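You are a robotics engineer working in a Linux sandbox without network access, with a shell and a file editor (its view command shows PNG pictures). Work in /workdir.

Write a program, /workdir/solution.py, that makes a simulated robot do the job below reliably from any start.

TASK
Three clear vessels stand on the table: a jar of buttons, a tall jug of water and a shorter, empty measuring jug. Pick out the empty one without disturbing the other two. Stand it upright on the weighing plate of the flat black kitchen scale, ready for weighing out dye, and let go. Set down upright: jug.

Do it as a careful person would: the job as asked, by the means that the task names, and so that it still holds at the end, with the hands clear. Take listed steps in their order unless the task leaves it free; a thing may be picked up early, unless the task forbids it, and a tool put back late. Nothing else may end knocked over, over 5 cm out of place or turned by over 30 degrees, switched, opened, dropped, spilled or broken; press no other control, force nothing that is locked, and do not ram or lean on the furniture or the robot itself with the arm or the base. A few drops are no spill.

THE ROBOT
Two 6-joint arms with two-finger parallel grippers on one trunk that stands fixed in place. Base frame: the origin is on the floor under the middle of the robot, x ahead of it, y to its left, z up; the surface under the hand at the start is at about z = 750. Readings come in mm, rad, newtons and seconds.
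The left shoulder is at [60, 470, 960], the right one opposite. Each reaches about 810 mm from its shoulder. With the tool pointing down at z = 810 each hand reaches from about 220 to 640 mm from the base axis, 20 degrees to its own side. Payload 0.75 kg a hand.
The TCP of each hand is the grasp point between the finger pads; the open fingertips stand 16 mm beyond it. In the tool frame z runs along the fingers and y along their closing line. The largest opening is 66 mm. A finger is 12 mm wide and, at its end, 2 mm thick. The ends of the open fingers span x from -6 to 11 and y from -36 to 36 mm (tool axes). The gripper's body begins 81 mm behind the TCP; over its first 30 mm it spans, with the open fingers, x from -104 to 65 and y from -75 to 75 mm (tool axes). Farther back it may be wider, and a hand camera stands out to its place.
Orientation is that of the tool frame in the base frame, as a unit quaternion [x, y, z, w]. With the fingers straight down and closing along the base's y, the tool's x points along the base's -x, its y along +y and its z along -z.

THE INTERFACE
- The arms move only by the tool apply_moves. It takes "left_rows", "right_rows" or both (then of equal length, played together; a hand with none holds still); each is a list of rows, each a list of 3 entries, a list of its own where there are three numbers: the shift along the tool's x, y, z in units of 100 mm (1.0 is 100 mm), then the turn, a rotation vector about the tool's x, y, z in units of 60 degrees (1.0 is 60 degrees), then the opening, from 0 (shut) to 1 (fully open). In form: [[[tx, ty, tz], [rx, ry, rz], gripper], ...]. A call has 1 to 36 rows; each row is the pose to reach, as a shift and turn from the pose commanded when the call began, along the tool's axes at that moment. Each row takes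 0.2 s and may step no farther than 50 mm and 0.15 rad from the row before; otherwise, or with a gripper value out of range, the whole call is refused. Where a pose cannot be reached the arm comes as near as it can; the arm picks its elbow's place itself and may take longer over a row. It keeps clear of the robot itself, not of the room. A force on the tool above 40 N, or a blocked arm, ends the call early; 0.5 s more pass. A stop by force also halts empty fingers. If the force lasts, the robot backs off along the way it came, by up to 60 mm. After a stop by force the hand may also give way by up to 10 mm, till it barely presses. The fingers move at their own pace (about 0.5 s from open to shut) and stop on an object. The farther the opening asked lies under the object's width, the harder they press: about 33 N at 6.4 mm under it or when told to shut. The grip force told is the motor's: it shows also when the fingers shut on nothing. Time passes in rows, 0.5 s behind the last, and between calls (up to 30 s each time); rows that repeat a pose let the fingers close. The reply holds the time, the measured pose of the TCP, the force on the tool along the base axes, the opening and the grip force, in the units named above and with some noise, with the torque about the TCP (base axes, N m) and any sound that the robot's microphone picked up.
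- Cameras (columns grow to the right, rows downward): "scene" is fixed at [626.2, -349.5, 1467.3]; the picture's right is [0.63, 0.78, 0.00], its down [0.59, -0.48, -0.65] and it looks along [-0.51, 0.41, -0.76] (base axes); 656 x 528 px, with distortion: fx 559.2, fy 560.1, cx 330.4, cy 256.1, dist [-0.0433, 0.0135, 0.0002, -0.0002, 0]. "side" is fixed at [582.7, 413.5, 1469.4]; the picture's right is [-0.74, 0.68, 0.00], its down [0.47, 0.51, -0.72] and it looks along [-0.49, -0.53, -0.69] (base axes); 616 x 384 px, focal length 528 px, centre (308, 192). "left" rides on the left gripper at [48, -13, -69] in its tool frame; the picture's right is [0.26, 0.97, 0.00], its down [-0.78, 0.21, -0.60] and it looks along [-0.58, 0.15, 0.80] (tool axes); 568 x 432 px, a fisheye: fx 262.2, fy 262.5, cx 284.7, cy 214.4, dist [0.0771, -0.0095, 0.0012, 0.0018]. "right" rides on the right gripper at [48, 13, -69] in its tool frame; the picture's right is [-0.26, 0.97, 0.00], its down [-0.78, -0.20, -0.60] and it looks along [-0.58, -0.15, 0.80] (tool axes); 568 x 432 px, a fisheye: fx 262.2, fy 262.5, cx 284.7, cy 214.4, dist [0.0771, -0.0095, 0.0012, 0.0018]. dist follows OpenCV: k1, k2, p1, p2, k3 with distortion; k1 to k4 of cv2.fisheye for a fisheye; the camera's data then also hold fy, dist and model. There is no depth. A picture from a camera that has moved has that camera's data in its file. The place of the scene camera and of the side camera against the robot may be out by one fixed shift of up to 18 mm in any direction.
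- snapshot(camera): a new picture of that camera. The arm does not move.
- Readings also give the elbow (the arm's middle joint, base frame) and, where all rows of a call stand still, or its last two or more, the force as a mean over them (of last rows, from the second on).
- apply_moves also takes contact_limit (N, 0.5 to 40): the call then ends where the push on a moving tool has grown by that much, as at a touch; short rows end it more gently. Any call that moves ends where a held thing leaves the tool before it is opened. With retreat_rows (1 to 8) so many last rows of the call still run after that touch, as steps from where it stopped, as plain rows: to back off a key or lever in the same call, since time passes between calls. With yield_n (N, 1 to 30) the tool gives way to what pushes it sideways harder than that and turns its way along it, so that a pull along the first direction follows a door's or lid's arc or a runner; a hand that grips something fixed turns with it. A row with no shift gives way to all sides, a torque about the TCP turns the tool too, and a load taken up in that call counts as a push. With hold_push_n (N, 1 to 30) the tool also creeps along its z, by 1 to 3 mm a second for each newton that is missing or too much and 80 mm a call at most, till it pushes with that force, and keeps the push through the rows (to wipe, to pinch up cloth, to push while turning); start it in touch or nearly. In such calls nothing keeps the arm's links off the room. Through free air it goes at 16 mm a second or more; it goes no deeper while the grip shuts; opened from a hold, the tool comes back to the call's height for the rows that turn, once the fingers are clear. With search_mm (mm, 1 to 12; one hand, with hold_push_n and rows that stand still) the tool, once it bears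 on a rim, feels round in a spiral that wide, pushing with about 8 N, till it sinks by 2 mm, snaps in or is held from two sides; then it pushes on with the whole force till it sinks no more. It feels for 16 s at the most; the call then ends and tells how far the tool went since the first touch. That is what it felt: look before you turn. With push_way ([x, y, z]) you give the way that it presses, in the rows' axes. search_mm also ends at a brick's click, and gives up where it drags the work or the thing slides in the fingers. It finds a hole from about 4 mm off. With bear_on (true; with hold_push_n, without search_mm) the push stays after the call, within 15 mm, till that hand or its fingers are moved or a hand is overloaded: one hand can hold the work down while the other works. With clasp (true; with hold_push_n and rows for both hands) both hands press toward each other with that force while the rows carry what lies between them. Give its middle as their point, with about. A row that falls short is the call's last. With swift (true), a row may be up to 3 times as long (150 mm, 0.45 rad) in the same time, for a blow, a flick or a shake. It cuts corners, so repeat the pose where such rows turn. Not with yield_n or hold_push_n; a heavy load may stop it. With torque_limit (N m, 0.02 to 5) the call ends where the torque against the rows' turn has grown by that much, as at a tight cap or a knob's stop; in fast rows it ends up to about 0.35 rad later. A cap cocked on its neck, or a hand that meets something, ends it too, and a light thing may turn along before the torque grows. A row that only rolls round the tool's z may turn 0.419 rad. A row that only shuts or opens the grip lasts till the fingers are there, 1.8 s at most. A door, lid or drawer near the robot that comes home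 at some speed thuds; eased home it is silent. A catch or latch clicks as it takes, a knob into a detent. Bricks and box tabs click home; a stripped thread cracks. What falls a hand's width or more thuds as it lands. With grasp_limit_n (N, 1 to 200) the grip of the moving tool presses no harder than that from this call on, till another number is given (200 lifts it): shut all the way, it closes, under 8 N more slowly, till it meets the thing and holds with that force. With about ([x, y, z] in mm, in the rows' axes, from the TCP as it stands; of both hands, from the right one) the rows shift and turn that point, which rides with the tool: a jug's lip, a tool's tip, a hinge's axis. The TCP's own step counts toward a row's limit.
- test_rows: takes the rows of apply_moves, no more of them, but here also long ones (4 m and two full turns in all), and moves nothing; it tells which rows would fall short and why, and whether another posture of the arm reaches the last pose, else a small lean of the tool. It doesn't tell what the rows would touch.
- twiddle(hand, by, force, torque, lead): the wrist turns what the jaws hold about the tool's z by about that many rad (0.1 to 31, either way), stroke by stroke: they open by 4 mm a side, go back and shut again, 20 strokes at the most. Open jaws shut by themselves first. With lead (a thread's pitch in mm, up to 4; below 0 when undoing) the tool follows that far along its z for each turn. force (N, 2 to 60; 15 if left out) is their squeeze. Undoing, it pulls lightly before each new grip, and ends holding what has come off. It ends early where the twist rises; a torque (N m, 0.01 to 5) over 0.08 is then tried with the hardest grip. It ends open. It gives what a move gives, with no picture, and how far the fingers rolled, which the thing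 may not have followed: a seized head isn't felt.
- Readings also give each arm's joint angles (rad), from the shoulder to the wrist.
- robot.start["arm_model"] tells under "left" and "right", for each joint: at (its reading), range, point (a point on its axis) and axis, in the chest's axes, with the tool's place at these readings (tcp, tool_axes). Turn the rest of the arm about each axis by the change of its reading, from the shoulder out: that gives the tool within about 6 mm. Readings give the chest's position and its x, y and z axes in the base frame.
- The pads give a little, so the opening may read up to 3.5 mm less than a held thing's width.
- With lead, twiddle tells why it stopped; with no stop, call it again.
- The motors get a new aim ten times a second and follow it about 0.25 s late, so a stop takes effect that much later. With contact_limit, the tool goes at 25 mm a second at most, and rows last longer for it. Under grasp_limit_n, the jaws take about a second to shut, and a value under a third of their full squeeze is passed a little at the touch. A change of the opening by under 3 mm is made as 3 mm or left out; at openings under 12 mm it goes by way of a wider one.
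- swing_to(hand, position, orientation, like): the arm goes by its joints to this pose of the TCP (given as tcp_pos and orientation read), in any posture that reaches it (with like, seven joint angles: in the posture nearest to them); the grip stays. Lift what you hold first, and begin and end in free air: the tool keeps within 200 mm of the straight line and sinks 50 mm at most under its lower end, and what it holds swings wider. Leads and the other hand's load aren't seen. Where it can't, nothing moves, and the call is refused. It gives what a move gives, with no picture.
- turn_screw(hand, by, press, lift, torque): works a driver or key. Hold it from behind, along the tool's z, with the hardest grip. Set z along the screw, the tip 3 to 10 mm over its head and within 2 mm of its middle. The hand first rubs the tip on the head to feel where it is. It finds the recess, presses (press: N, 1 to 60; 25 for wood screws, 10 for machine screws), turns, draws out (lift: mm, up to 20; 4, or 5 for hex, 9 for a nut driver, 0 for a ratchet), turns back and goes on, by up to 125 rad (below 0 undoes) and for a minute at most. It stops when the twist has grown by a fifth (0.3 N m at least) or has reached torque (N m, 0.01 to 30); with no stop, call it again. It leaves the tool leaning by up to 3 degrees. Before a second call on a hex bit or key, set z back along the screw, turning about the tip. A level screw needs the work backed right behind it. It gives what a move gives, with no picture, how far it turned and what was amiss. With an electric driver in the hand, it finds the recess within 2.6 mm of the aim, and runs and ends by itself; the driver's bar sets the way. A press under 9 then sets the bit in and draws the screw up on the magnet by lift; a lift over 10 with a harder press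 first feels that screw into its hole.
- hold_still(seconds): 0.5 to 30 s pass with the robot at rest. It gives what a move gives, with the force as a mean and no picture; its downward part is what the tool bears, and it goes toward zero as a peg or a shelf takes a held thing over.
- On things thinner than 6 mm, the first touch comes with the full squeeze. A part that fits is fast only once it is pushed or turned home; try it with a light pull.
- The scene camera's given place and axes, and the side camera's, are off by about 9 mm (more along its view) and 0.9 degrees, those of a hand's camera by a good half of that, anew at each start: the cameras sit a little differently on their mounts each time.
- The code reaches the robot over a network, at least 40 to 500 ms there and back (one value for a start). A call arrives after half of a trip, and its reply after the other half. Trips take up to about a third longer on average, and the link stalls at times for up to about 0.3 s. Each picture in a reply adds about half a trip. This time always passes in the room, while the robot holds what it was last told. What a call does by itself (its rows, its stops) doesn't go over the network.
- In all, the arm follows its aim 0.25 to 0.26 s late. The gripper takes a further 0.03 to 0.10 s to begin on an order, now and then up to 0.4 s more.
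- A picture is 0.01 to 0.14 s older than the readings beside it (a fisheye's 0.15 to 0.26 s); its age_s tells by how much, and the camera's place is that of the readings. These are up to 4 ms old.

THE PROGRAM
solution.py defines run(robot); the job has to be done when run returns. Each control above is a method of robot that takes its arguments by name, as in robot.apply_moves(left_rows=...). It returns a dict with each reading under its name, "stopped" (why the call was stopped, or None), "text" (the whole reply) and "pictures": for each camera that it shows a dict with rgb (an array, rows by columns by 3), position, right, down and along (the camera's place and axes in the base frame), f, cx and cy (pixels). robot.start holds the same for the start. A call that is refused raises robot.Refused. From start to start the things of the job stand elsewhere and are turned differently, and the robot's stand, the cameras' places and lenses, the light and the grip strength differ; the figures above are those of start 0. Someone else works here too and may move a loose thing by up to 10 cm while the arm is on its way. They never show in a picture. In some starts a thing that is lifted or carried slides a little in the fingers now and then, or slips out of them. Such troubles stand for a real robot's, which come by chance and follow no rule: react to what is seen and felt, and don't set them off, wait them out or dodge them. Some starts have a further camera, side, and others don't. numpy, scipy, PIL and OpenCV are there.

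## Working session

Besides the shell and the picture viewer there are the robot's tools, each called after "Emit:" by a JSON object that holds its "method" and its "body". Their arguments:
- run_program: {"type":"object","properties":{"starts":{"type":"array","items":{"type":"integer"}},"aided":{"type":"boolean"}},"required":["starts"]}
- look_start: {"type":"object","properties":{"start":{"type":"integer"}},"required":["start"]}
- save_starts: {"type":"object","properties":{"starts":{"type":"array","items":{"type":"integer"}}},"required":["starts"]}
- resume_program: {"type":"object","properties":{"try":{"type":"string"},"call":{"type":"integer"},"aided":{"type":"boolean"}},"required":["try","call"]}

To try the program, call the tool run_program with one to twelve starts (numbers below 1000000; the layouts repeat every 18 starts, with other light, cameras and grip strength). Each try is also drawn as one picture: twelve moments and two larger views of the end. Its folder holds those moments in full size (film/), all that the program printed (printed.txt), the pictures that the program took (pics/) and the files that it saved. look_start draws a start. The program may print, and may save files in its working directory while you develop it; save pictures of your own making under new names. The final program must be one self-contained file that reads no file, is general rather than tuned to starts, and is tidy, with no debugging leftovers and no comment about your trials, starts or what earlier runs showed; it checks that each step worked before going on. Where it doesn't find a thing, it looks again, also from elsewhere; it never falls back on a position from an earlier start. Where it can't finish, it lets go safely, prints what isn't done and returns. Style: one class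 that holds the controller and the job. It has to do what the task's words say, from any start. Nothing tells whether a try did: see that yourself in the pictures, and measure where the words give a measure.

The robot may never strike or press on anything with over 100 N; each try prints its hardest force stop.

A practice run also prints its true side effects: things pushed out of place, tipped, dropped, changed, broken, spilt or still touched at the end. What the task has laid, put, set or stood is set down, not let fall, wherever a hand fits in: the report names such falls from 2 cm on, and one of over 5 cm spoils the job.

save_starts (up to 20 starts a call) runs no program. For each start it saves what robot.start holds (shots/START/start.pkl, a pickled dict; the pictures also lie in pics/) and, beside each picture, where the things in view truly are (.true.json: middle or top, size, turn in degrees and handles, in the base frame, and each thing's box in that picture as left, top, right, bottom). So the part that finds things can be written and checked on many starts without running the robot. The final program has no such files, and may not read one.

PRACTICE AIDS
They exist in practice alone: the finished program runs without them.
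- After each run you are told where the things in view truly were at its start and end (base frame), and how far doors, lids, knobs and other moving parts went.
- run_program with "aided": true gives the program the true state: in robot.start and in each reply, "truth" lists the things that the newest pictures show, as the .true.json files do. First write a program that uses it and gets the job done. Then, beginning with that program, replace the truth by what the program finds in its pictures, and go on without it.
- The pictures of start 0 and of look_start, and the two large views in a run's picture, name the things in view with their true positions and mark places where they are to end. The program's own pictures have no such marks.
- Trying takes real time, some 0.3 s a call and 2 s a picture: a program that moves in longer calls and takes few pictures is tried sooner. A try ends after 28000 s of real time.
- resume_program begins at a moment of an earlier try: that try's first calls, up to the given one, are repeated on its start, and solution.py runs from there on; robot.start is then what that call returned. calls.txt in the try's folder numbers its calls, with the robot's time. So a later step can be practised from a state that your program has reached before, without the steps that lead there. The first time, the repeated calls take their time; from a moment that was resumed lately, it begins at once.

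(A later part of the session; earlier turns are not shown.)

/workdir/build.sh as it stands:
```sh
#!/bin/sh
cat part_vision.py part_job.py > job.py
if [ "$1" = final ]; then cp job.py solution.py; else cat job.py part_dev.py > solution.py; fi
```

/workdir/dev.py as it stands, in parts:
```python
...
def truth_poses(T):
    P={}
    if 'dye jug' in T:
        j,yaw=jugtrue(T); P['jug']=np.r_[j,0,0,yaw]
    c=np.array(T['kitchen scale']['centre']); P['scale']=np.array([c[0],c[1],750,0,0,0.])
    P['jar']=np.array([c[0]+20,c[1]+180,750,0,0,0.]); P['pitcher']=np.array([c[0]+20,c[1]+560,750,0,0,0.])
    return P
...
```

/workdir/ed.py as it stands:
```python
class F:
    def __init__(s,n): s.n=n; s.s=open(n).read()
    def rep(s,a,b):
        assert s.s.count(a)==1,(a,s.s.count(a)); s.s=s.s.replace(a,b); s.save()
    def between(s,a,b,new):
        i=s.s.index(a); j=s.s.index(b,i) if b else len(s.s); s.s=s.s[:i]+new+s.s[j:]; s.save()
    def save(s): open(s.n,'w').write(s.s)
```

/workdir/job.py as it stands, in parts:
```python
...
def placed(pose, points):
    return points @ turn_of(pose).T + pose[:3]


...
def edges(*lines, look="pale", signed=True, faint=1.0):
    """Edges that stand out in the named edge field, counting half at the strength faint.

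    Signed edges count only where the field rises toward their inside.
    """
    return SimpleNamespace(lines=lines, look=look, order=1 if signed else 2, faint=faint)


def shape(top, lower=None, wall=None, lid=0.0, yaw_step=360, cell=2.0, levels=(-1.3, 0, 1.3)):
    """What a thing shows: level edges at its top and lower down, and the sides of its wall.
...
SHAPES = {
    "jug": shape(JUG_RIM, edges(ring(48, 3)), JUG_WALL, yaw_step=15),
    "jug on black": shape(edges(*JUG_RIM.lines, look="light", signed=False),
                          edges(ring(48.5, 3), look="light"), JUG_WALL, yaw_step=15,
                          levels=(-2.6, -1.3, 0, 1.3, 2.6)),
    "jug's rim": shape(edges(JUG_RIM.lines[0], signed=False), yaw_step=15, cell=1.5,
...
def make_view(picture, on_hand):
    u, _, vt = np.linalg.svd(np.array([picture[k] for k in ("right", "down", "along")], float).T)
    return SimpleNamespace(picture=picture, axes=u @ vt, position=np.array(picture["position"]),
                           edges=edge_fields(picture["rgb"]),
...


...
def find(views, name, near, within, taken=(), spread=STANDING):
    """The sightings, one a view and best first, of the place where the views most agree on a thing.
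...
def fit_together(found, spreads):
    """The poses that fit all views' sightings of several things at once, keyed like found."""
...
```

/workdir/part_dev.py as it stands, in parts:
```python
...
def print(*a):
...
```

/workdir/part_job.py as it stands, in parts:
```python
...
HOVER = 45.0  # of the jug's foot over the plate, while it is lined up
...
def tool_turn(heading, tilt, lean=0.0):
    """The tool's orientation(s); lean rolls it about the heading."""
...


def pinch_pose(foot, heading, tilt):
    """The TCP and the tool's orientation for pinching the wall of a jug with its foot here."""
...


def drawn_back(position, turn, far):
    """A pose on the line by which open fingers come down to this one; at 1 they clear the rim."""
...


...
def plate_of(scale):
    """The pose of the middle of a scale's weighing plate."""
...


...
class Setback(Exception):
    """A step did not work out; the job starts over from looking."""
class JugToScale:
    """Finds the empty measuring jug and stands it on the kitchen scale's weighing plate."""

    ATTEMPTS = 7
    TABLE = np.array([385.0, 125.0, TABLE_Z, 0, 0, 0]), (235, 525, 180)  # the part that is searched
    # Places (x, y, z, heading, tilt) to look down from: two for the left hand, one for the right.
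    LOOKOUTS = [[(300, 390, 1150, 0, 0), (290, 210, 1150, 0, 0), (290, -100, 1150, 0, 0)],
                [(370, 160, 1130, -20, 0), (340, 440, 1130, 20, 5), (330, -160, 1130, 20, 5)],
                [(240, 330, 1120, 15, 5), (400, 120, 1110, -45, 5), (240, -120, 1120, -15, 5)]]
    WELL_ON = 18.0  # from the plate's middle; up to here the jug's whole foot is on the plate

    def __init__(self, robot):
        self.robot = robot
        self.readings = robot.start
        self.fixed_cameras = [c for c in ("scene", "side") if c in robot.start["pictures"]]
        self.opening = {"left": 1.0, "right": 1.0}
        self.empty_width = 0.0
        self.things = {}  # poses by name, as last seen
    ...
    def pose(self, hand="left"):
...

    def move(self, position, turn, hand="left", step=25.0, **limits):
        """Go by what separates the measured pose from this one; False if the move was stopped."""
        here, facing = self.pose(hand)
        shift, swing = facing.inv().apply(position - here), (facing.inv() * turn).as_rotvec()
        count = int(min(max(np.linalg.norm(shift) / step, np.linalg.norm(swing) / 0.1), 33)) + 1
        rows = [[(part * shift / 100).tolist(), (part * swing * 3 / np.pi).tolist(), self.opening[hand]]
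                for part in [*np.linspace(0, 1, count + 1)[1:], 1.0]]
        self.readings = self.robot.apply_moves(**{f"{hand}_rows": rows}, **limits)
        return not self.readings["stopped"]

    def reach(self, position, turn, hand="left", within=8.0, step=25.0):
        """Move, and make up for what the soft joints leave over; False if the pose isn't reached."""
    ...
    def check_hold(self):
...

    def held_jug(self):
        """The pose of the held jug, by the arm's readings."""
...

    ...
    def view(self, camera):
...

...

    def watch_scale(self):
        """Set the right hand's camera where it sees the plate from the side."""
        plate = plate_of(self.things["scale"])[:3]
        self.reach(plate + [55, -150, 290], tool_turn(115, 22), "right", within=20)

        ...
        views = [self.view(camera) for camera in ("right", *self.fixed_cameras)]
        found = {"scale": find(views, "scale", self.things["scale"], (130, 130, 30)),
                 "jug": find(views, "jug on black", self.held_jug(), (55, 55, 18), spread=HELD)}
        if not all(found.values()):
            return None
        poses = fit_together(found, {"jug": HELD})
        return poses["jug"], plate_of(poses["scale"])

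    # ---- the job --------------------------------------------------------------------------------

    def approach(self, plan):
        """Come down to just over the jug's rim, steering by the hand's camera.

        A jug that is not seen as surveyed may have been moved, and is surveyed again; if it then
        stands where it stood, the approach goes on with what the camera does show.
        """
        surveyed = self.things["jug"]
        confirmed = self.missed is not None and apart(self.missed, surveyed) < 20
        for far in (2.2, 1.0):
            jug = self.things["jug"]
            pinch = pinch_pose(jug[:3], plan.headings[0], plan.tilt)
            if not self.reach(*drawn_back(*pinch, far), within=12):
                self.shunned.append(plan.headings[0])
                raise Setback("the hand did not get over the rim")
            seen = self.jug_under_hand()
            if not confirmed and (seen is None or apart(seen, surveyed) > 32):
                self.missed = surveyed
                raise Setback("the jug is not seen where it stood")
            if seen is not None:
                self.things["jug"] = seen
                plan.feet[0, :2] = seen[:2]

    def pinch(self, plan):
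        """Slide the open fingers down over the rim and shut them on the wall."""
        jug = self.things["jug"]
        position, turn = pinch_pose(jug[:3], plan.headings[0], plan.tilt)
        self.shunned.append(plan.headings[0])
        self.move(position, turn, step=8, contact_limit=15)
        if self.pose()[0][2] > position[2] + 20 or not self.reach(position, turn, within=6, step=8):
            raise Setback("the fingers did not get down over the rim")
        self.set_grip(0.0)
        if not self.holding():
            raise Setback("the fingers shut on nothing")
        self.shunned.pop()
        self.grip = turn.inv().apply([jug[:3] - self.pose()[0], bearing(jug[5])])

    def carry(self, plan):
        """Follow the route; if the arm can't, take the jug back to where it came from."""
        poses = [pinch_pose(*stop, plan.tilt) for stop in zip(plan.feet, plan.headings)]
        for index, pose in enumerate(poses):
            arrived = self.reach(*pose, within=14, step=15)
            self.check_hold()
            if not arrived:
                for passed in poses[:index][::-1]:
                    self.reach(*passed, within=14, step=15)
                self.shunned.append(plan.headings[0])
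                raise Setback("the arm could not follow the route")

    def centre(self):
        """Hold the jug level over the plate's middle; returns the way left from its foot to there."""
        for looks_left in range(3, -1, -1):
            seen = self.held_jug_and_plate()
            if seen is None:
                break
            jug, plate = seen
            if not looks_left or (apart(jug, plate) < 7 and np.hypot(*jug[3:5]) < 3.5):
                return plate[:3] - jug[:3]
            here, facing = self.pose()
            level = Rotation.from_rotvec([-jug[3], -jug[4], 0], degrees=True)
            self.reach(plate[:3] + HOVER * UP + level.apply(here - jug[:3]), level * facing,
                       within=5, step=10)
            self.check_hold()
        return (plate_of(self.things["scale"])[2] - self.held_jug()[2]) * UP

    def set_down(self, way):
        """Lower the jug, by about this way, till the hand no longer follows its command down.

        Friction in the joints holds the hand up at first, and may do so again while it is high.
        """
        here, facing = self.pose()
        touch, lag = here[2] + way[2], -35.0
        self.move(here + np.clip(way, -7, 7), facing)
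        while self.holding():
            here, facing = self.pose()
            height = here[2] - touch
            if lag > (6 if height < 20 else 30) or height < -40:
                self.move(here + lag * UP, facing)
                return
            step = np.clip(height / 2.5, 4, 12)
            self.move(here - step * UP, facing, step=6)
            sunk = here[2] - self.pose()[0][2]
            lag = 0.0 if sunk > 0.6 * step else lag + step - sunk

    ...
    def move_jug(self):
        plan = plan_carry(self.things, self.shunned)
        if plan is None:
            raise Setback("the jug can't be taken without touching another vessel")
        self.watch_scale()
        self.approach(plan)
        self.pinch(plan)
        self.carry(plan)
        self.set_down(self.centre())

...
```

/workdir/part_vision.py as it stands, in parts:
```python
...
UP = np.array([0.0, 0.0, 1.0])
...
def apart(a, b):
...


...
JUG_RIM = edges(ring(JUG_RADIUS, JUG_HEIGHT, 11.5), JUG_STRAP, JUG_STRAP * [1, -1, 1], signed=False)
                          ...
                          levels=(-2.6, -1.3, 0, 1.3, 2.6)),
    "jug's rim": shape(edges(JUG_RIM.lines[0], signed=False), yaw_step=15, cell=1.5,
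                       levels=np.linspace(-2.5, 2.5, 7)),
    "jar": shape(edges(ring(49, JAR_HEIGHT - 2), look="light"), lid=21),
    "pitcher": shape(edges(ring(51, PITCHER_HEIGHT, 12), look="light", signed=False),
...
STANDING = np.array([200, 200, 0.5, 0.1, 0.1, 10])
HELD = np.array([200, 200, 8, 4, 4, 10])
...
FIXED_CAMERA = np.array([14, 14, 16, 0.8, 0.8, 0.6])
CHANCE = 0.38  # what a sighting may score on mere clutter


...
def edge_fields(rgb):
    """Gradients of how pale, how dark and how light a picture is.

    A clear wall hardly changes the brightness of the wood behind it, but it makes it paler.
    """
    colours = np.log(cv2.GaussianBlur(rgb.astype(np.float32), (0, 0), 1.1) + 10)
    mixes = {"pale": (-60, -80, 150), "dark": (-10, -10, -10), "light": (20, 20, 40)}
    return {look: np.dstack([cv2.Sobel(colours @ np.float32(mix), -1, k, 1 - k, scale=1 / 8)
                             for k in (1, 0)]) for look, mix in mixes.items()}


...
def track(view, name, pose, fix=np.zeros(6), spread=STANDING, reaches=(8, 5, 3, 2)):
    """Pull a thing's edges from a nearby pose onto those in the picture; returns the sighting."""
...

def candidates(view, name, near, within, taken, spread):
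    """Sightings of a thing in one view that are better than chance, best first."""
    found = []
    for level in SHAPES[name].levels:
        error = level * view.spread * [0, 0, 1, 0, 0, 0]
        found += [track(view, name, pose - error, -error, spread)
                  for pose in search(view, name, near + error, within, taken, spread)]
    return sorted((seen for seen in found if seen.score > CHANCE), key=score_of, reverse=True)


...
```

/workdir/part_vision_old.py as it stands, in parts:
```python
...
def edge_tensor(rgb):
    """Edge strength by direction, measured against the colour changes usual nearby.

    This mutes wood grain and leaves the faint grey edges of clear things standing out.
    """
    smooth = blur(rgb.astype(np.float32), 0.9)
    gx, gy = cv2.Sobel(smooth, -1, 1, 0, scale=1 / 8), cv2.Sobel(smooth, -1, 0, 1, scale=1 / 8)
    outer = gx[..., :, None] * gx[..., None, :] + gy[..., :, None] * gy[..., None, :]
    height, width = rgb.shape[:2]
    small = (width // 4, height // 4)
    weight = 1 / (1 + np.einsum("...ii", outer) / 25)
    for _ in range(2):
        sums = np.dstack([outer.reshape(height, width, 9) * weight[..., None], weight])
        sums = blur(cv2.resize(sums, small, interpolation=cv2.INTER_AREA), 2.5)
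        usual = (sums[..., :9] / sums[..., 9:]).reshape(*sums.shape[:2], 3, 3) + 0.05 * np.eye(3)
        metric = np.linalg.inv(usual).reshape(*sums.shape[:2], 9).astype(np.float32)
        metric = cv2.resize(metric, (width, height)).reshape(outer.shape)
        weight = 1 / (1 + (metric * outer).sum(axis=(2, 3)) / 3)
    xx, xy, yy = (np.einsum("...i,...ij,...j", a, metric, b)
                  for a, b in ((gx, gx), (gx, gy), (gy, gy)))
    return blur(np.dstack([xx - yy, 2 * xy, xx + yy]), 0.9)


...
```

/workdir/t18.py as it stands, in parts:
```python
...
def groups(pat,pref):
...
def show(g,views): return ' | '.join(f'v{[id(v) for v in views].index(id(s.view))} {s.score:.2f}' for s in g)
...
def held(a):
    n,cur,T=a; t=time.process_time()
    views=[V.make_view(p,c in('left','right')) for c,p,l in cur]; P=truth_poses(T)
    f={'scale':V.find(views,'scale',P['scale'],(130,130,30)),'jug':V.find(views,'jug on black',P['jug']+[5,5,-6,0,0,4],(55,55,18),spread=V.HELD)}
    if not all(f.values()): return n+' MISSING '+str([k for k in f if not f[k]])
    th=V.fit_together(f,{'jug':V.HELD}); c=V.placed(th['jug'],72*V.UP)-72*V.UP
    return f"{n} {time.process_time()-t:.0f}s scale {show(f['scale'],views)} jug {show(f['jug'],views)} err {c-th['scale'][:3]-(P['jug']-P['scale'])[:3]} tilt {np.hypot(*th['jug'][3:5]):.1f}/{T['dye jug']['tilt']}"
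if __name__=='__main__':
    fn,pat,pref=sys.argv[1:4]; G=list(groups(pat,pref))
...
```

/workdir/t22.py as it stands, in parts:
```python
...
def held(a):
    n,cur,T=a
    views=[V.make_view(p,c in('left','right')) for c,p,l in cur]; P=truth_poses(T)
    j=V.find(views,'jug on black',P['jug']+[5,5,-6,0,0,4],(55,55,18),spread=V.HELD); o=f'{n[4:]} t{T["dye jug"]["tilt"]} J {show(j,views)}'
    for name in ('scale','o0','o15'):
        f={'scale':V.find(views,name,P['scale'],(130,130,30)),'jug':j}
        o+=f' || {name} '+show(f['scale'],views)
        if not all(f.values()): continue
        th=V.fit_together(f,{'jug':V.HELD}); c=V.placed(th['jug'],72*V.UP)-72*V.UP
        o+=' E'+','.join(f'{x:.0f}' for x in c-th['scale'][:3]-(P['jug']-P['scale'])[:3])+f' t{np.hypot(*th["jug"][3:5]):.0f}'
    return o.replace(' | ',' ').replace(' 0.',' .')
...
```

View /workdir/v/a.png

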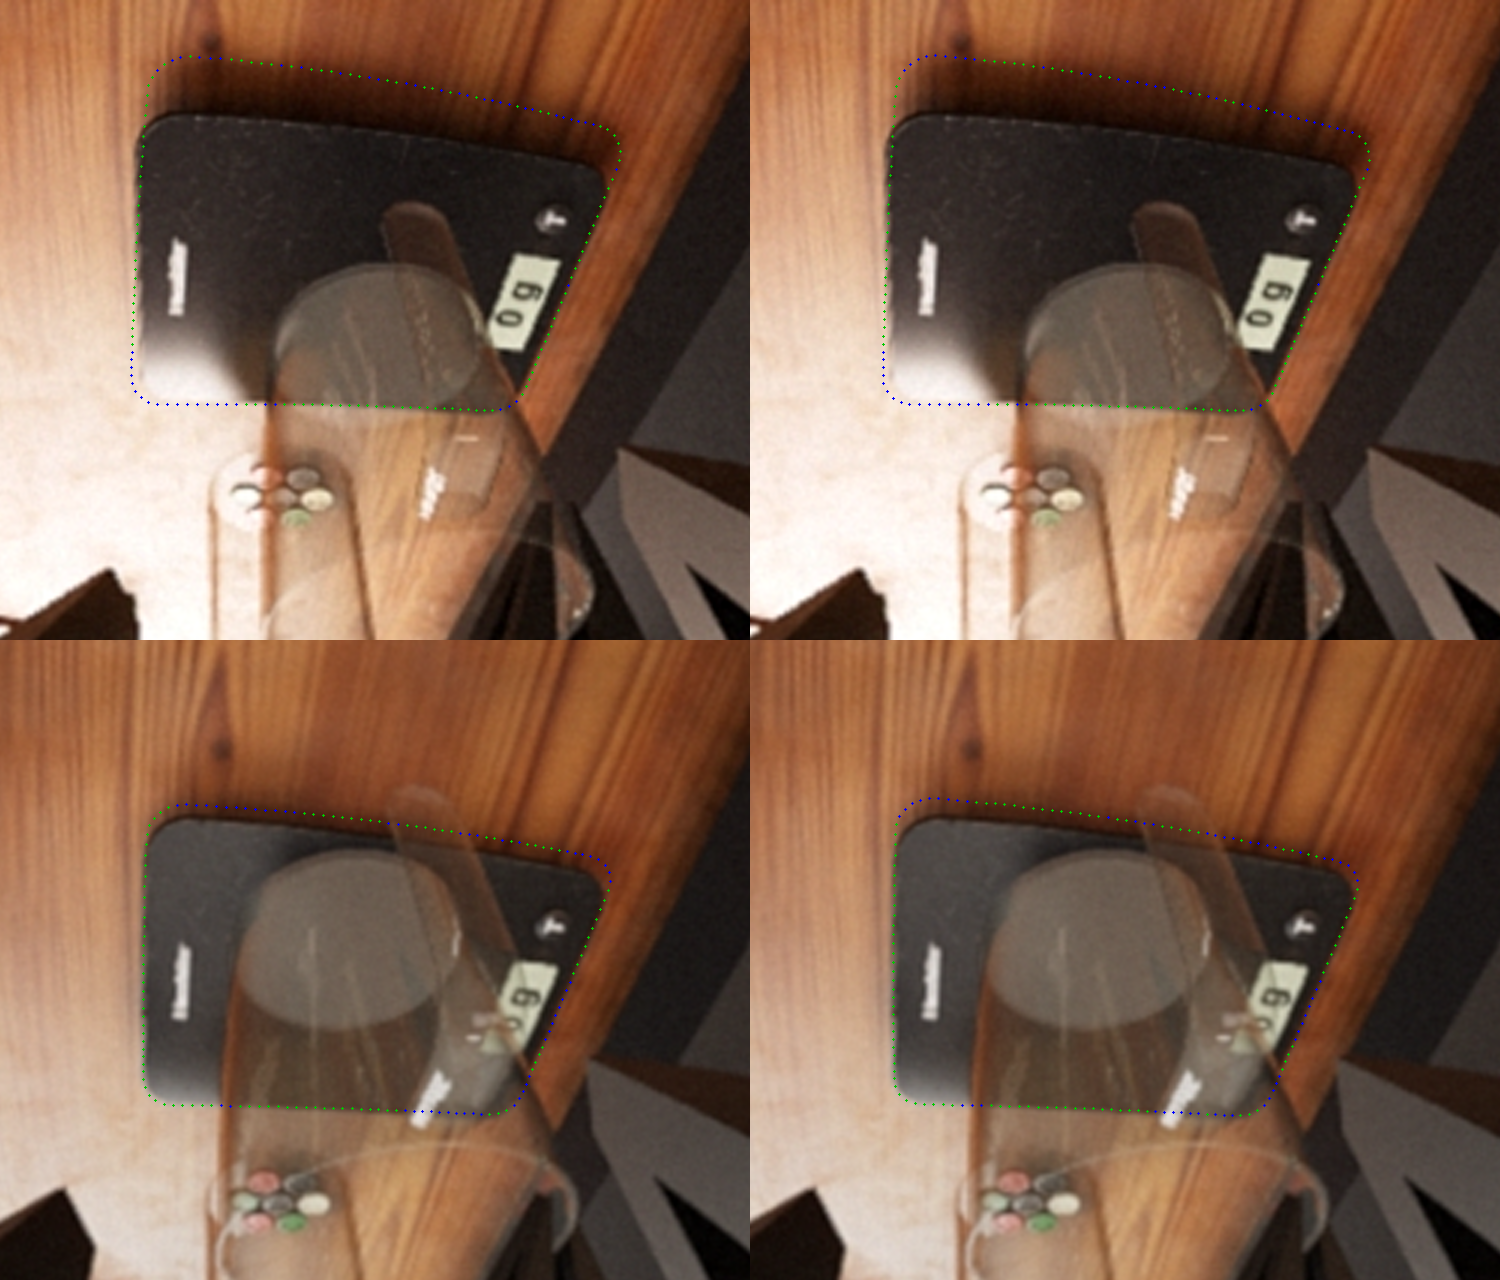

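```bash
cd /workdir && cat > t24.py <<'E'
from t18 import *
box=V.SHAPES['scale'].top.lines[0]; disp=V.SHAPES['scale'].lower
def mk(faint,levels,d=True): return V.shape(V.edges(box,look='dark',faint=faint),disp if d else None,yaw_step=6,cell=4.,levels=levels)
V.SHAPES['a']=mk(1,[-2,0,2]); V.SHAPES['b']=mk(2.5,[-2,0,2]); V.SHAPES['c']=mk(2.5,[-2,0,2],False); V.SHAPES['d']=mk(1.5,[-2,0,2],False)
def held(a):
    n,cur,T=a
    views=[V.make_view(p,c in('left','right')) for c,p,l in cur]; P=truth_poses(T)
    j=V.find(views,'jug on black',P['jug']+[5,5,-6,0,0,4],(55,55,18),spread=V.HELD); o=f'{n[4:]}'
    j=[s for s in j if s.score>0.44]
    for name in sys.argv[2].split():
        f={'scale':V.find(views,name,P['scale'],(130,130,30)),'jug':j}
        o+=f' || {name} '+show(f['scale'],views)
        if not all(f.values()): continue
        th=V.fit_together(f,{'jug':V.HELD}); c=V.placed(th['jug'],72*V.UP)-72*V.UP
        o+=' E'+','.join(f'{x:.0f}' for x in c-th['scale'][:3]-(P['jug']-P['scale'])[:3])+f' t{np.hypot(*th["jug"][3:5])-T["dye jug"]["tilt"]:.0f}'
    return o.replace(' | ',' ').replace(' 0.',' .')
if __name__=='__main__':
    for r in Pool(2).imap(held,list(groups(sys.argv[1],'centre'))): print(r,flush=True)
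E
python t24.py '00[5-7]*' 'a b c d' | cut -c1-260
```

```text
start0/7 || a v0 .65 v1 .53 v2 .42 E4,-1,4 t-0 || b v0 .54 v1 .43 E3,-3,8 t-0 || c v0 .49 v1 .40 E4,-2,8 t0 || d v0 .57 v1 .46 E5,-1,8 t0
start0/10 || a v0 .66 v1 .52 v2 .39 E5,-2,5 t-1 || b v0 .55 v1 .43 E5,-4,9 t-0 || c v0 .49 v1 .39 E5,-3,9 t-0 || d v0 .57 v1 .46 E6,-2,8 t-0
start3/14 || a v0 .53 v1 .42 E4,-8,8 t-1 || b  || c  || d v1 .47 v0 .47 E9,4,4 t-1
start3/17 || a v0 .55 v1 .47 E3,-11,6 t-1 || b  || c  || d v1 .49 v0 .46 E7,3,1 t-1
start13/13 || a v1 .52 v0 .49 v2 .43 E7,6,0 t2 || b  || c  || d 
start13/16 || a v1 .53 v0 .46 v2 .40 E9,1,4 t-1 || b  || c  || d 
start14/7 || a v0 .60 v1 .52 v2 .44 E7,3,-0 t1 || b  || c  || d v0 .47 v1 .45 v2 .41 E-4,5,4 t1
start15/7 || a v2 .59 v0 .59 v1 .58 E-6,1,6 t2 || b v2 .51 v1 .49 v0 .46 E-6,-1,5 t2 || c v1 .52 v2 .45 v0 .42 E-2,-2,8 t1 || d v1 .59 v2 .51 v0 .49 E-2,-2,9 t0
start15/10 || a v0 .58 v1 .58 v2 .53 E-1,-2,9 t1 || b v1 .49 v0 .47 v2 .45 E-1,-2,8 t1 || c v1 .52 v0 .42 v2 .39 E0,-2,10 t-0 || d v1 .60 v0 .49 v2 .44 E-0,-2,10 t-0
start16/7 || a v0 .63 v1 .61 v2 .60 E5,-0,4 t-1 || b v2 .52 v0 .51 v1 .50 E4,-1,5 t-0 || c v0 .47 v2 .46 v1 .46 E5,-0,4 t-1 || d v0 .54 v1 .53 v2 .52 E5,-0,4 t-1
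start16/10 || a v1 .61 v0 .61 v2 .59 E6,-0,6 t-1 || b v2 .50 v0 .50 v1 .50 E4,-1,6 t-0 || c v1 .46 v2 .45 v0 .45 E5,-1,6 t-0 || d v1 .54 v0 .52 v2 .50 E6,-1,6 t-0
start18/9 || a v0 .60 v2 .60 v1 .43 E4,-4,7 t1 || b v2 .50 v0 .49 E4,-4,6 t1 || c  || d v0 .52 v2 .50 E5,-3,7 t2
start18/12 || a v2 .63 v0 .58 v1 .47 E5,-2,5 t-1 || b v2 .54 v0 .47 v1 .41 E4,-3,5 t-1 || c v2 .48 v0 .42 E5,-2,5 t-1 || d v2 .54 v0 .50 v1 .39 E5,-2,5 t-1
start21/13 || a  || b  || c  || d 
start22/15 || a v2 .57 v0 .56 v1 .41 E4,-1,8 t2 || b v2 .49 v0 .47 E3,-2,8 t1 || c  || d v0 .49 v2 .48 v1 .42 E5,-1,8 t2
start22/18 || a v0 .59 v2 .52 v1 .47 E5,-2,8 t0 || b v0 .49 v2 .44 v1 .40 E4,-4,8 t0 || c  || d v0 .51 v1 .47 v2 .42 E7,-2,7 t0
start22/21 || a v0 .60 v2 .50 v1 .44 E4,-2,6 t-0 || b v0 .49 v2 .42 E3,-3,6 t-0 || c  || d v0 .51 v1 .45 v2 .40 E6,-2,5 t-1
start22/24 || a v0 .61 v2 .53 v1 .46 E3,-2,6 t-1 || b v0 .50 v2 .45 v1 .38 E3,-3,6 t-1 || c  || d v0 .53 v1 .45 v2 .44 E5,-1,5 t-0
start33/18 || a v0 .63 v2 .61 v1 .54 E-4,-2,8 t1 || b v2 .53 v0 .50 v1 .41 E-3,-2,7 t1 || c v2 .46 v0 .45 v1 .38 E-2,-3,7 t0 || d v0 .54 v2 .53 v1 .46 E-2,-2,8 t1
```

```bash
cd /workdir && cat > t24.py <<'E'
from t18 import *
box=V.SHAPES['scale'].top.lines[0]; disp=V.SHAPES['scale'].lower
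MIX={'a':(-60,-80,150),'b':(-60,-20,50),'c':(-80,-10,50),'d':(-50,0,0),'e':(-100,-20,100)}
old=V.edge_fields
def ef(rgb):
    o=old(rgb); colours=np.log(cv2.GaussianBlur(rgb.astype(np.float32),(0,0),1.1)+10)
    o.update({k:np.dstack([cv2.Sobel(colours@np.float32(m),-1,i,1-i,scale=1/8) for i in(1,0)]) for k,m in MIX.items()}); return o
V.edge_fields=ef
for k in MIX:
    V.SHAPES[k]=V.shape(V.edges(box,look=k),disp,yaw_step=6,cell=4.,levels=[0])
    V.SHAPES[k.upper()]=V.shape(V.edges(box,look=k),None,yaw_step=6,cell=4.,levels=[0])
def held(a):
    n,cur,T=a
    views=[V.make_view(p,c in('left','right')) for c,p,l in cur]; P=truth_poses(T)
    j=V.find(views,'jug on black',P['jug']+[5,5,-6,0,0,4],(55,55,18),spread=V.HELD); o=f'{n[4:]}'
    j=[s for s in j if s.score>0.44]
    for name in sys.argv[2].split():
        f={'scale':V.find(views,name,P['scale'],(130,130,30)),'jug':j}
        o+=f' || {name} '+show(sorted(f['scale'],key=lambda s:[id(v) for v in views].index(id(s.view))),views)
        if not all(f.values()): continue
        th=V.fit_together(f,{'jug':V.HELD}); c=V.placed(th['jug'],72*V.UP)-72*V.UP
        o+=' E'+','.join(f'{x:.0f}' for x in c-th['scale'][:3]-(P['jug']-P['scale'])[:3])+f' t{np.hypot(*th["jug"][3:5])-T["dye jug"]["tilt"]:.0f}'
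    return o.replace(' | ',' ').replace(' 0.','.')
if __name__=='__main__':
    for r in Pool(2).imap(held,list(groups(sys.argv[1],'centre'))): print(r,flush=True)
E
python t24.py '00[5-7]*' 'A B C D E' | cut -c1-260
```

```text
start0/7 || A v0.73 v1.69 v2.60 E4,-3,4 t-0 || B v0.85 v1.68 v2.62 E3,-3,5 t-1 || C v0.87 v1.69 v2.63 E3,-3,5 t-1 || D v0.77 v1.64 v2.56 E4,-0,4 t-0 || E v0.84 v1.71 v2.64 E3,-3,5 t-1
start0/10 || A v0.70 v1.68 v2.62 E4,-4,5 t-1 || B v0.86 v1.68 v2.62 E3,-4,6 t-1 || C v0.88 v1.69 v2.63 E3,-4,6 t-1 || D v0.78 v1.64 v2.53 E5,-1,5 t-0 || E v0.83 v1.69 v2.64 E3,-4,6 t-1
start3/14 || A v0.68 v1.57 v2.74 E3,-7,7 t-2 || B v0.84 v1.45 v2.63 E4,-4,7 t-1 || C v0.86 v1.50 v2.63 E4,-3,7 t-1 || D v0.69 v1.55 v2.52 E4,-1,7 t-1 || E v0.81 v1.58 v2.72 E3,-5,7 t-1
start3/17 || A v0.68 v1.57 v2.66 E5,-3,1 t-2 || B v0.84 v1.48 v2.64 E3,-4,4 t-1 || C v0.86 v1.48 v2.64 E3,-4,4 t-1 || D v0.70 v1.56 v2.56 E4,-1,4 t-1 || E v0.84 v1.57 v2.69 E3,-5,4 t-1
start13/13 || A v0.65 v1.82 v2.72 E7,-6,9 t-1 || B v0.77 v1.85 v2.65 E4,-3,6 t0 || C v0.79 v1.86 v2.66 E4,-3,6 t0 || D v0.59 v1.73 v2.54 E6,2,4 t1 || E v0.77 v1.88 v2.72 E5,-5,7 t-0
start13/16 || A v0.62 v1.83 v2.63 E10,-8,10 t1 || B v0.76 v1.81 v2.61 E8,-6,8 t0 || C v0.78 v1.82 v2.62 E8,-6,8 t0 || D v0.63 v1.71 v2.53 E10,-1,7 t-1 || E v0.76 v1.87 v2.61 E9,-7,8 t0
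start14/7 || A v0.71 v1.85 v2.66 E3,-1,1 t-1 || B v0.83 v1.83 v2.66 E3,-0,2 t-1 || C v0.84 v1.85 v2.67 E3,0,3 t-1 || D v0.72 v1.69 v2.52 E3,3,2 t0 || E v0.83 v1.87 v2.67 E4,-1,2 t-1
start15/7 || A v0.68 v1.89 v2.44 E6,-5,6 t-2 || B v0.77 v1.77 v2.52 E6,-2,1 t-2 || C v0.80 v1.80 v2.53 E6,-2,1 t-2 || D v0.73 v1.71 v2.57 E6,-0,1 t-2 || E v0.77 v1.88 v2.54 E4,-3,5 t-2
start15/10 || A v0.68 v1.88 v2.57 E11,-5,7 t-0 || B v0.77 v1.78 v2.56 E10,-4,3 t-0 || C v0.79 v1.79 v2.57 E10,-3,3 t-0 || D v0.71 v1.70 v2.54 E10,-1,2 t-0 || E v0.75 v1.87 v2.58 E8,-4,7 t-1
start16/7 || A v0.71 v1.85 v2.65 E3,-7,7 t1 || B v0.83 v1.86 v2.67 E2,-5,7 t0 || C v0.85 v1.87 v2.68 E2,-4,7 t0 || D v0.79 v1.78 v2.61 E5,-1,5 t-1 || E v0.82 v1.89 v2.67 E3,-6,7 t0
start16/10 || A v0.72 v1.87 v2.63 E4,-5,6 t0 || B v0.83 v1.86 v2.70 E3,-5,8 t0 || C v0.85 v1.87 v2.71 E3,-4,8 t0 || D v0.78 v1.78 v2.60 E5,-2,6 t-0 || E v0.83 v1.90 v2.66 E4,-5,8 t0
start18/9 || A v0.69 v1.53 v2.67 E3,-9,9 t1 || B v0.79 v1.49 v2.69 E5,-6,7 t2 || C v0.82 v1.51 v2.69 E5,-6,7 t2 || D v0.74 v1.45 v2.63 E5,-4,7 t2 || E v0.76 v1.53 v2.71 E4,-7,8 t1
start18/12 || A v0.69 v1.56 v2.73 E6,-7,9 t-1 || B v0.81 v1.55 v2.77 E5,-5,7 t-1 || C v0.83 v1.55 v2.78 E5,-5,6 t-1 || D v0.74 v1.47 v2.70 E6,-2,5 t-1 || E v0.81 v1.56 v2.75 E5,-6,8 t-1
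start21/13 || A v0.71 v1.51 v2.71 E3,-2,2 t-1 || B v0.80 v1.57 v2.68 E2,-1,3 t-0 || C v0.82 v1.59 v2.69 E2,-0,3 t-0 || D v0.69 v1.54 v2.55 E2,1,3 t0 || E v0.80 v1.58 v2.73 E3,-1,2 t-0
start22/15 || A v0.71 v1.58 v2.67 E6,-5,10 t1 || B v0.82 v1.54 v2.73 E5,-4,10 t1 || C v0.83 v1.55 v2.74 E5,-5,10 t1 || D v0.72 v1.43 v2.64 E5,-2,9 t1 || E v0.80 v1.59 v2.75 E5,-5,10 t1
start22/18 || A v0.73 v1.61 v2.71 E8,-5,9 t1 || B v0.83 v1.59 v2.70 E5,-6,10 t-0 || C v0.85 v1.61 v2.71 E5,-6,10 t0 || D v0.74 v1.49 v2.59 E5,-3,9 t0 || E v0.83 v1.61 v2.72 E6,-7,11 t-0
start22/21 || A v0.76 v1.57 v2.73 E6,-5,8 t-0 || B v0.84 v1.55 v2.71 E4,-6,8 t-0 || C v0.86 v1.57 v2.72 E4,-5,8 t-0 || D v0.74 v1.47 v2.59 E4,-3,7 t-0 || E v0.84 v1.56 v2.74 E5,-7,9 t-1
start22/24 || A v0.74 v1.60 v2.71 E7,-4,7 t1 || B v0.83 v1.58 v2.70 E4,-5,8 t-1 || C v0.85 v1.59 v2.71 E4,-5,8 t-1 || D v0.74 v1.46 v2.61 E4,-2,7 t-0 || E v0.83 v1.61 v2.72 E5,-6,8 t-1
start33/18 || A v0.74 v1.88 v2.61 E6,-4,9 t-1 || B v0.81 v1.85 v2.65 E3,-6,9 t-1 || C v0.83 v1.87 v2.66 E3,-5,9 t-1 || D v0.77 v1.74 v2.65 E-0,-3,9 t0 || E v0.81 v1.89 v2.64 E4,-6,10 t-1
```

```bash
cd /workdir && python t24.py '00[5-7]*' 'c' | cut -c1-260; python - <<'E'
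from ed import F
f=F('part_vision.py')
f.rep('"dark": (-10, -10, -10)','"dark": (-80, -10, 50)')
E
./build.sh; python t18.py sv '00[4-7]*' survey | cut -c1-200
```

```text
start0/7 || c v0.87 v1.68 v2.61 E2,-3,5 t-1
start0/10 || c v0.88 v1.68 v2.59 E2,-4,6 t-1
start3/14 || c v0.85 v1.56 v2.68 E3,-3,7 t-1
start3/17 || c v0.86 v1.56 v2.69 E3,-4,4 t-1
start13/13 || c v0.79 v1.84 v2.71 E3,-3,5 t0
start13/16 || c v0.79 v1.80 v2.65 E7,-6,8 t0
start14/7 || c v0.84 v1.80 v2.69 E3,0,2 t-0
start15/7 || c v0.79 v1.79 v2.62 E5,-2,1 t-2
start15/10 || c v0.81 v1.79 v2.62 E9,-3,2 t-0
start16/7 || c v0.85 v1.85 v2.71 E2,-4,6 t0
start16/10 || c v0.85 v1.84 v2.73 E2,-4,7 t1
start18/9 || c v0.83 v1.55 v2.73 E5,-5,6 t2
start18/12 || c v0.84 v1.61 v2.80 E5,-5,6 t-1
start21/13 || c v0.79 v1.51 v2.60 E3,-0,2 t-0
start22/15 || c v0.82 v1.61 v2.77 E4,-4,9 t1
start22/18 || c v0.86 v1.65 v2.74 E5,-6,9 t0
start22/21 || c v0.86 v1.62 v2.76 E4,-5,8 t-0
start22/24 || c v0.85 v1.64 v2.75 E3,-4,7 t-1
start33/18 || c v0.83 v1.82 v2.70 E2,-4,8 t-0
004_start10/0 6s scale 0.76 [9. 3.] 0  jug 0.66 [ 4. -0.] 2  jar 0.55 [7. 0.] -2  pitcher 0.18 [2. 2.] -2
004_start10/2 MISSING ['jar', 'pitcher']
004_start11/0 6s scale 0.55 [-3. -9.] -0  jug 0.53 [-5. -5.] -1  jar 1.00 [-7. -2.] -3  pitcher 0.31 [-4. -3.] -37
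004_start11/2 MISSING ['jug']
004_start12/0 6s scale 0.92 [  2. -11.] 0  jug 0.62 [-1. -8.] 1  jar 0.77 [ 0. -6.] -7  pitcher 0.39 [-0. -9.] -10
004_start12/2 6s scale 0.65 [ 23. -16.] -1  jug 0.23 [ 17. -11.] -0  jar 0.60 [26. -7.] -12  pitcher 0.29 [15. -8.] -11
004_start2/0 6s scale 0.68 [6. 1.] 1  jug 0.81 [ 1. -2.] 2  jar 0.77 [ 5. -1.] -3  pitcher 0.22 [-3. -0.] -15
004_start2/2 MISSING ['pitcher']
004_start3/0 6s scale 0.74 [  4. -13.] -0  jug 0.63 [ 0. -9.] 2  jar 0.76 [ 4. -9.] 3  pitcher 0.18 [ 0. -8.] -2
004_start3/2 5s scale 0.81 [0. 0.] -1  jug 0.26 [3. 7.] -0  jar 0.53 [10.  8.] -4  pitcher 0.20 [ 9. 13.] -126
004_start4/0 6s scale 0.78 [4. 2.] -0  jug 0.47 [2. 1.] -1  jar 0.86 [3. 1.] -3  pitcher 0.17 [2. 1.] -5
004_start4/2 MISSING ['pitcher']
004_start5/0 6s scale 0.81 [ -0. -16.] -0  jug 0.39 [ -3. -10.] 2  jar 0.66 [-2. -9.] 14  pitcher 0.37 [-4. -9.] -4
004_start5/2 MISSING ['pitcher']
004_start6/0 6s scale 0.91 [15. -6.] 0  jug 0.35 [10. -3.] -0  jar 0.83 [11. -3.] -0  pitcher 0.16 [ 7. -1.] -1
004_start6/2 MISSING ['jug', 'pitcher']
004_start8/0 7s scale 0.77 [ 4. -6.] 0  jug 0.80 [ 2. -6.] -0  jar 0.47 [ 5. -6.] -2  pitcher 0.27 [ 1. -1.] -93
004_start8/2 MISSING ['jug', 'pitcher']
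004_start9/0 7s scale 0.68 [  0. -11.] -0  jug 0.53 [-2. -9.] 1  jar 0.79 [-0. -7.] -3  pitcher 0.42 [ -1. -11.] -3
004_start9/2 MISSING ['pitcher']
005_start0/0 15s scale 1.49 [ 7. 13.] -0  jug 0.84 [ 8. 10.] -2  jar 1.84 [ 6. 11.] -2  pitcher 0.72 [ 9. 12.] -1
005_start15/0 15s scale 1.96 [-3. -4.] -0  jug 0.74 [1. 0.] -3  jar 1.63 [2. 2.] 3  pitcher 0.58 [2. 3.] -6
005_start15/7 14s scale 1.89 [-14. -11.] -1  jug 0.38 [-6. -6.] -4  jar 1.81 [-8. -4.] 0  pitcher 0.43 [-2. -3.] -7
005_start15/14 14s scale 1.85 [-13.  -9.] -1  jug 0.47 [-6. -4.] -3  jar 1.86 [-7. -3.] 1  pitcher 0.46 [-3. -1.] -7
005_start15/21 14s scale 1.85 [-12. -11.] -1  jug 0.63 [-5. -6.] -3  jar 1.89 [-5. -4.] 8  pitcher 0.47 [-3. -1.] 1
005_start15/28 14s scale 1.86 [-14. -10.] -1  jug 0.63 [-6. -5.] -3  jar 1.90 [-7. -4.] -0  pitcher 0.58 [-3. -3.] -8
005_start15/35 16s scale 1.86 [-15. -14.] -1  jug 0.62 [-7. -9.] -3  jar 1.81 [-8. -8.] 3  pitcher 0.62 [-4. -6.] -9
005_start15/42 14s scale 1.86 [-14. -10.] -1  jug 0.64 [-6. -5.] -3  jar 1.88 [-7. -4.] 6  pitcher 0.59 [-3. -2.] -7
005_start3/0 14s scale 1.37 [ 4. -5.] -1  jug 0.82 [ 3. -1.] 3  jar 1.99 [ 6. -1.] -1  pitcher 0.75 [4. 1.] -0
005_start3/7 16s scale 1.48 [-2. -7.] -1  jug 0.82 [-1. -4.] 2  jar 1.45 [ 0. -5.] -7  pitcher 0.75 [ 1. -2.] -0
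006_start13/0 16s scale 1.72 [4. 9.] 0  jug 0.97 [ 1. 11.] 0  jar 2.27 [ 4. 12.] 1  pitcher 1.09 [ 1. 12.] -0
006_start13/6 15s scale 1.68 [-11.  -3.] -1  jug 0.90 [-9.  0.] 1  jar 2.03 [-9.  0.] 4  pitcher 1.06 [-7.  1.] -3
006_start13/19 17s scale 1.37 [-2.  3.] -1  jug on black 1.07 [-1.  2.] 3  jar 2.04 [-1.  4.] 1  pitcher 1.13 [-1.  7.] -2
006_start14/0 14s scale 2.13 [-4.  2.] 0  jug 0.96 [-5.  5.] 1  jar 1.49 [-4.  6.] -8  pitcher 0.19 [-6. 11.] 4
006_start14/10 15s scale 1.86 [ -4. -11.] -0  jug on black 0.82 [ -4. -10.] 2  jar 1.24 [-3. -9.] -10  pitcher 0.18 [-3.  7.] -1
006_start15/0 17s scale 1.96 [-2. -4.] -0  jug 0.74 [1. 0.] -3  jar 1.62 [2. 2.] 3  pitcher 0.56 [2. 3.] -6
006_start15/13 17s scale 1.72 [ 2. -3.] -0  jug on black 0.81 [ 3. -2.] -2  jar 1.87 [4. 2.] -0  pitcher 0.62 [4. 3.] -5
006_start16/0 17s scale 2.24 [ 7. -6.] 0  jug 0.91 [ 3. -2.] -0  jar 1.56 [ 6. -0.] -12  pitcher 0.54 [ 4. -1.] -3
006_start16/13 17s scale 2.08 [ 4. -4.] 0  jug on black 0.86 [ 3. -5.] 4  jar 0.93 [ 5. -2.] -8  pitcher 0.77 [ 1. -2.] -2
007_start18/0 14s scale 1.42 [ 7. -2.] 0  jug 1.16 [6. 3.] -2  jar 2.28 [8. 4.] -0  pitcher 0.72 [2. 4.] 1
007_start18/15 15s scale 1.43 [ 5. -2.] -1  jug on black 0.80 [ 4. -2.] 2  jar 1.98 [4. 1.] -4  pitcher 0.77 [ 2. -0.] -3
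007_start21/0 15s scale 1.14 [ 2. -8.] -1  jug 0.83 [ 3. -5.] 2  jar 1.41 [ 3. -4.] -5  pitcher 0.81 [ 5. -4.] -3
007_start21/6 15s scale 1.36 [ 0. -7.] 0  jug 0.84 [ 1. -4.] 2  jar 1.66 [ 1. -3.] -3  pitcher 0.79 [ 2. -4.] -4
007_start21/16 15s scale 0.98 [1. 1.] -1  jug on black 0.57 [1. 1.] 3  jar 1.89 [ 2. -1.] -5  pitcher 0.76 [ 4. -1.] -5
007_start21/25 15s scale 0.93 [4. 1.] -1  jug on black 0.57 [2. 2.] 2  jar 1.84 [ 3. -1.] -6  pitcher 0.77 [ 3. -1.] 4
007_start21/34 14s scale 0.93 [2. 2.] -1  jug on black 0.56 [1. 2.] 3  jar 1.80 [ 2. -1.] -7  pitcher 0.75 [ 2. -1.] 5
007_start21/43 14s scale 0.97 [3. 2.] -1  jug on black 0.58 [1. 2.] 3  jar 1.77 [ 3. -0.] -3  pitcher 0.77 [4. 0.] -2
007_start21/52 14s scale 0.97 [4. 0.] -1  jug on black 0.58 [2. 1.] 3  jar 1.84 [ 4. -1.] -5  pitcher 0.76 [ 4. -1.] -5
007_start21/61 15s scale 0.92 [-0.  3.] -0  jug on black 0.55 [0. 2.] -9  jar 1.87 [ 2. -1.] -4  pitcher 0.78 [3. 1.] -1
007_start22/0 13s scale 1.52 [-1. -2.] -0  jug 0.89 [0. 5.] -2  jar 1.99 [2. 5.] -4  pitcher 0.50 [-0.  5.] -3
007_start22/8 13s scale 1.60 [ -9. -10.] -1  jug 0.86 [-5. -5.] -2  jar 1.93 [-5. -6.] -3  pitcher 0.52 [-4. -4.] -3
007_start22/27 14s scale 1.41 [-11. -14.] -1  jug on black 0.56 [-12. -14.] 0  jar 1.98 [ -8. -10.] -1  pitcher 0.55 [-5. -5.] -4
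007_start33/0 14s scale 1.97 [5. 5.] 1  jug 0.80 [1. 7.] -1  jar 1.43 [4. 9.] -9  pitcher 0.75 [-2.  9.] -4
007_start33/9 14s scale 1.94 [-2. -0.] 0  jug 0.80 [-5.  2.] -0  jar 1.44 [-2.  2.] 3  pitcher 0.73 [-5.  4.] -3
007_start33/21 14s scale 1.78 [9. 6.] 0  jug on black 0.74 [7. 6.] 1  jar 1.33 [6. 8.] 7  pitcher 0.73 [ 4. 10.] 3
```

```bash
cd /workdir && cp part_job.py part_job_v2.py && cp part_vision.py part_vision_v2.py && python - <<'E'
from ed import F
f=F('part_vision.py')
f.rep('''    "jug's rim": shape(edges(JUG_RIM.lines[0], signed=False), yaw_step=15, cell=1.5,
                       levels=np.linspace(-2.5, 2.5, 7)),
''','''    "jug's rim": shape(edges(JUG_RIM.lines[0], signed=False, faint=0.5), None,
                       [(53.5, 70), (57.8, 138)], yaw_step=15, cell=1.5,
                       levels=np.linspace(-2.5, 2.5, 7)),
''')
f.rep('''CHANCE = 0.38  # what a sighting may score on mere clutter
''','''CHANCE = 0.38  # what a sighting may well score on mere clutter
SURE = 0.46  # what a sighting has to score to be trusted by itself
''')
f.rep('def candidates(view, name, near, within, taken, spread):','def candidates(view, name, near, within, taken=(), spread=STANDING):')
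f.rep('''    A clear wall hardly changes the brightness of the wood behind it, but it makes it paler.
''','''    A clear wall hardly changes the brightness of the wood behind it, but it makes it paler; wood
    in shadow is nearly as dark as a black thing, but stays red.
''')
f=F('part_job.py')
f.between('    def watch_scale(self):','    # ---- the job','''    def watch_scale(self, offset, heading, tilt):
        """Set the right hand's camera where it sees the plate from the side."""
        plate = plate_of(self.things["scale"])[:3]
        self.reach(plate + offset, tool_turn(heading, tilt), "right", within=20)

    def jug_under_hand(self, least_score):
        """The jug's pose in the left hand's own reckoning; None unless it stands still close by."""
        jug = self.things["jug"]
        found = candidates(self.view("left"), "jug's rim", jug, (40, 40, 15))
        if not found or found[0].score < least_score:
            return None
        seen = track(self.view("left"), found[0].name, found[0].pose, found[0].fix)
        if seen.score < 0.85 * found[0].score or apart(seen.pose, found[0].pose) > 8:
            return None
        from_camera = self.pose()[0] - seen.view.position
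        error = placed(seen.fix, from_camera) - from_camera
        return np.r_[seen.pose[:2] - error[:2], jug[2:]]

    def held_jug_and_plate(self):
        """The poses of the held jug and of the plate, from the same pictures; None if unseen."""
        views = [self.view(camera) for camera in ("right", *self.fixed_cameras)]
        found = {"scale": find(views, "scale", self.things["scale"], (130, 130, 30)),
                 "jug": find(views, "jug on black", self.held_jug(), (55, 55, 18), spread=HELD)}
        found = {name: [s for s in group if s.score > SURE] for name, group in found.items()}
        if not all(found.values()):
            return None
        poses = fit_together(found, {"jug": HELD})
        return poses["jug"], plate_of(poses["scale"])

''')
f.between('        for far in (2.2, 1.0):','    def pinch(self','''        for far, leeway, trust in ((2.2, 35, 1.0), (1.35, 20, 0.5)):
            jug = self.things["jug"]
            pinch = pinch_pose(jug[:3], plan.headings[0], plan.tilt)
            if not self.reach(*drawn_back(*pinch, far), within=12):
                self.shunned.append(plan.headings[0])
                raise Setback("the hand did not get over the rim")
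            seen = self.jug_under_hand(CHANCE if confirmed else SURE)
            if seen is not None and apart(seen, jug) < leeway:
                self.things["jug"] = jug + trust * (seen - jug)
            elif not confirmed:
                self.missed = surveyed
                raise Setback("the jug is not seen where it stood")
        plan.feet[0, :2] = self.things["jug"][:2]

''')
f.rep('''        self.move(position, turn, step=8, contact_limit=15)
        if self.pose()[0][2] > position[2] + 20 or not self.reach(position, turn, within=6, step=8):
            raise Setback("the fingers did not get down over the rim")
''','''        for _ in range(2):
            if self.off(position) > 5:
                self.move(position, turn, step=8, contact_limit=15)
        if self.off(position) > 12:
            raise Setback("the fingers did not get down over the rim")
''')
f.rep('''    def move(self, position''','''    def off(self, position, hand="left"):
        return np.linalg.norm(self.pose(hand)[0] - position)

    def move(self, position''')
f.rep('''            here, facing = self.pose(hand)
            if np.linalg.norm(here - position) < within and (facing.inv() * turn).magnitude() < 0.07:
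''','''            askew = (self.pose(hand)[1].inv() * turn).magnitude()
            if self.off(position, hand) < within and askew < 0.07:
''')
f.rep('''            arrived = self.reach(*pose, within=14, step=15)
            self.check_hold()
            if not arrived:
''','''            self.reach(*pose, within=14, step=15)
            self.check_hold()
            if self.off(pose[0]) > 30:
''')
f.between('    def centre(self):','    def set_down(','''    def centre(self):
        """Hold the jug level over the plate's middle; returns the way left from its foot to there.

        The wrist has play, so a small tip is left alone, the more so once it has been corrected.
        """
        most_tip = 4.5
        for look in range(1, self.LOOKS + 1):
            seen = self.held_jug_and_plate()
            if seen is None:
                self.watch_scale(*self.WATCH_POSTS[look % len(self.WATCH_POSTS)])
                continue
            jug, plate = seen
            tip = jug[3:5] * (np.hypot(*jug[3:5]) > most_tip)
            if look == self.LOOKS or (apart(jug, plate) < 7 and not tip.any()):
                return plate[:3] - jug[:3]
            here, facing = self.pose()
            level = Rotation.from_rotvec([*-tip, 0], degrees=True)
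            self.reach(plate[:3] + HOVER * UP + level.apply(here - jug[:3]), level * facing,
                       within=5, step=10)
            self.check_hold()
            most_tip = 8
        return (plate_of(self.things["scale"])[2] - self.held_jug()[2]) * UP

''')
f.rep('''        self.watch_scale()
''','''        self.watch_scale(*self.WATCH_POSTS[0])
''')
f.rep('''    ATTEMPTS = 7
''','''    ATTEMPTS = 7
    LOOKS = 5  # at the jug while it hangs over the plate
''')
f.rep('''    WELL_ON =''','''    # Places (offset from the plate, heading, tilt) from which the right hand watches the plate.
    WATCH_POSTS = [((55, -150, 290), 115, 22), ((10, -180, 270), 95, 28), ((100, -130, 300), 130, 20)]
    WELL_ON =''')
E
./build.sh && python -c "import job" && echo ok
```

```text
ok
```

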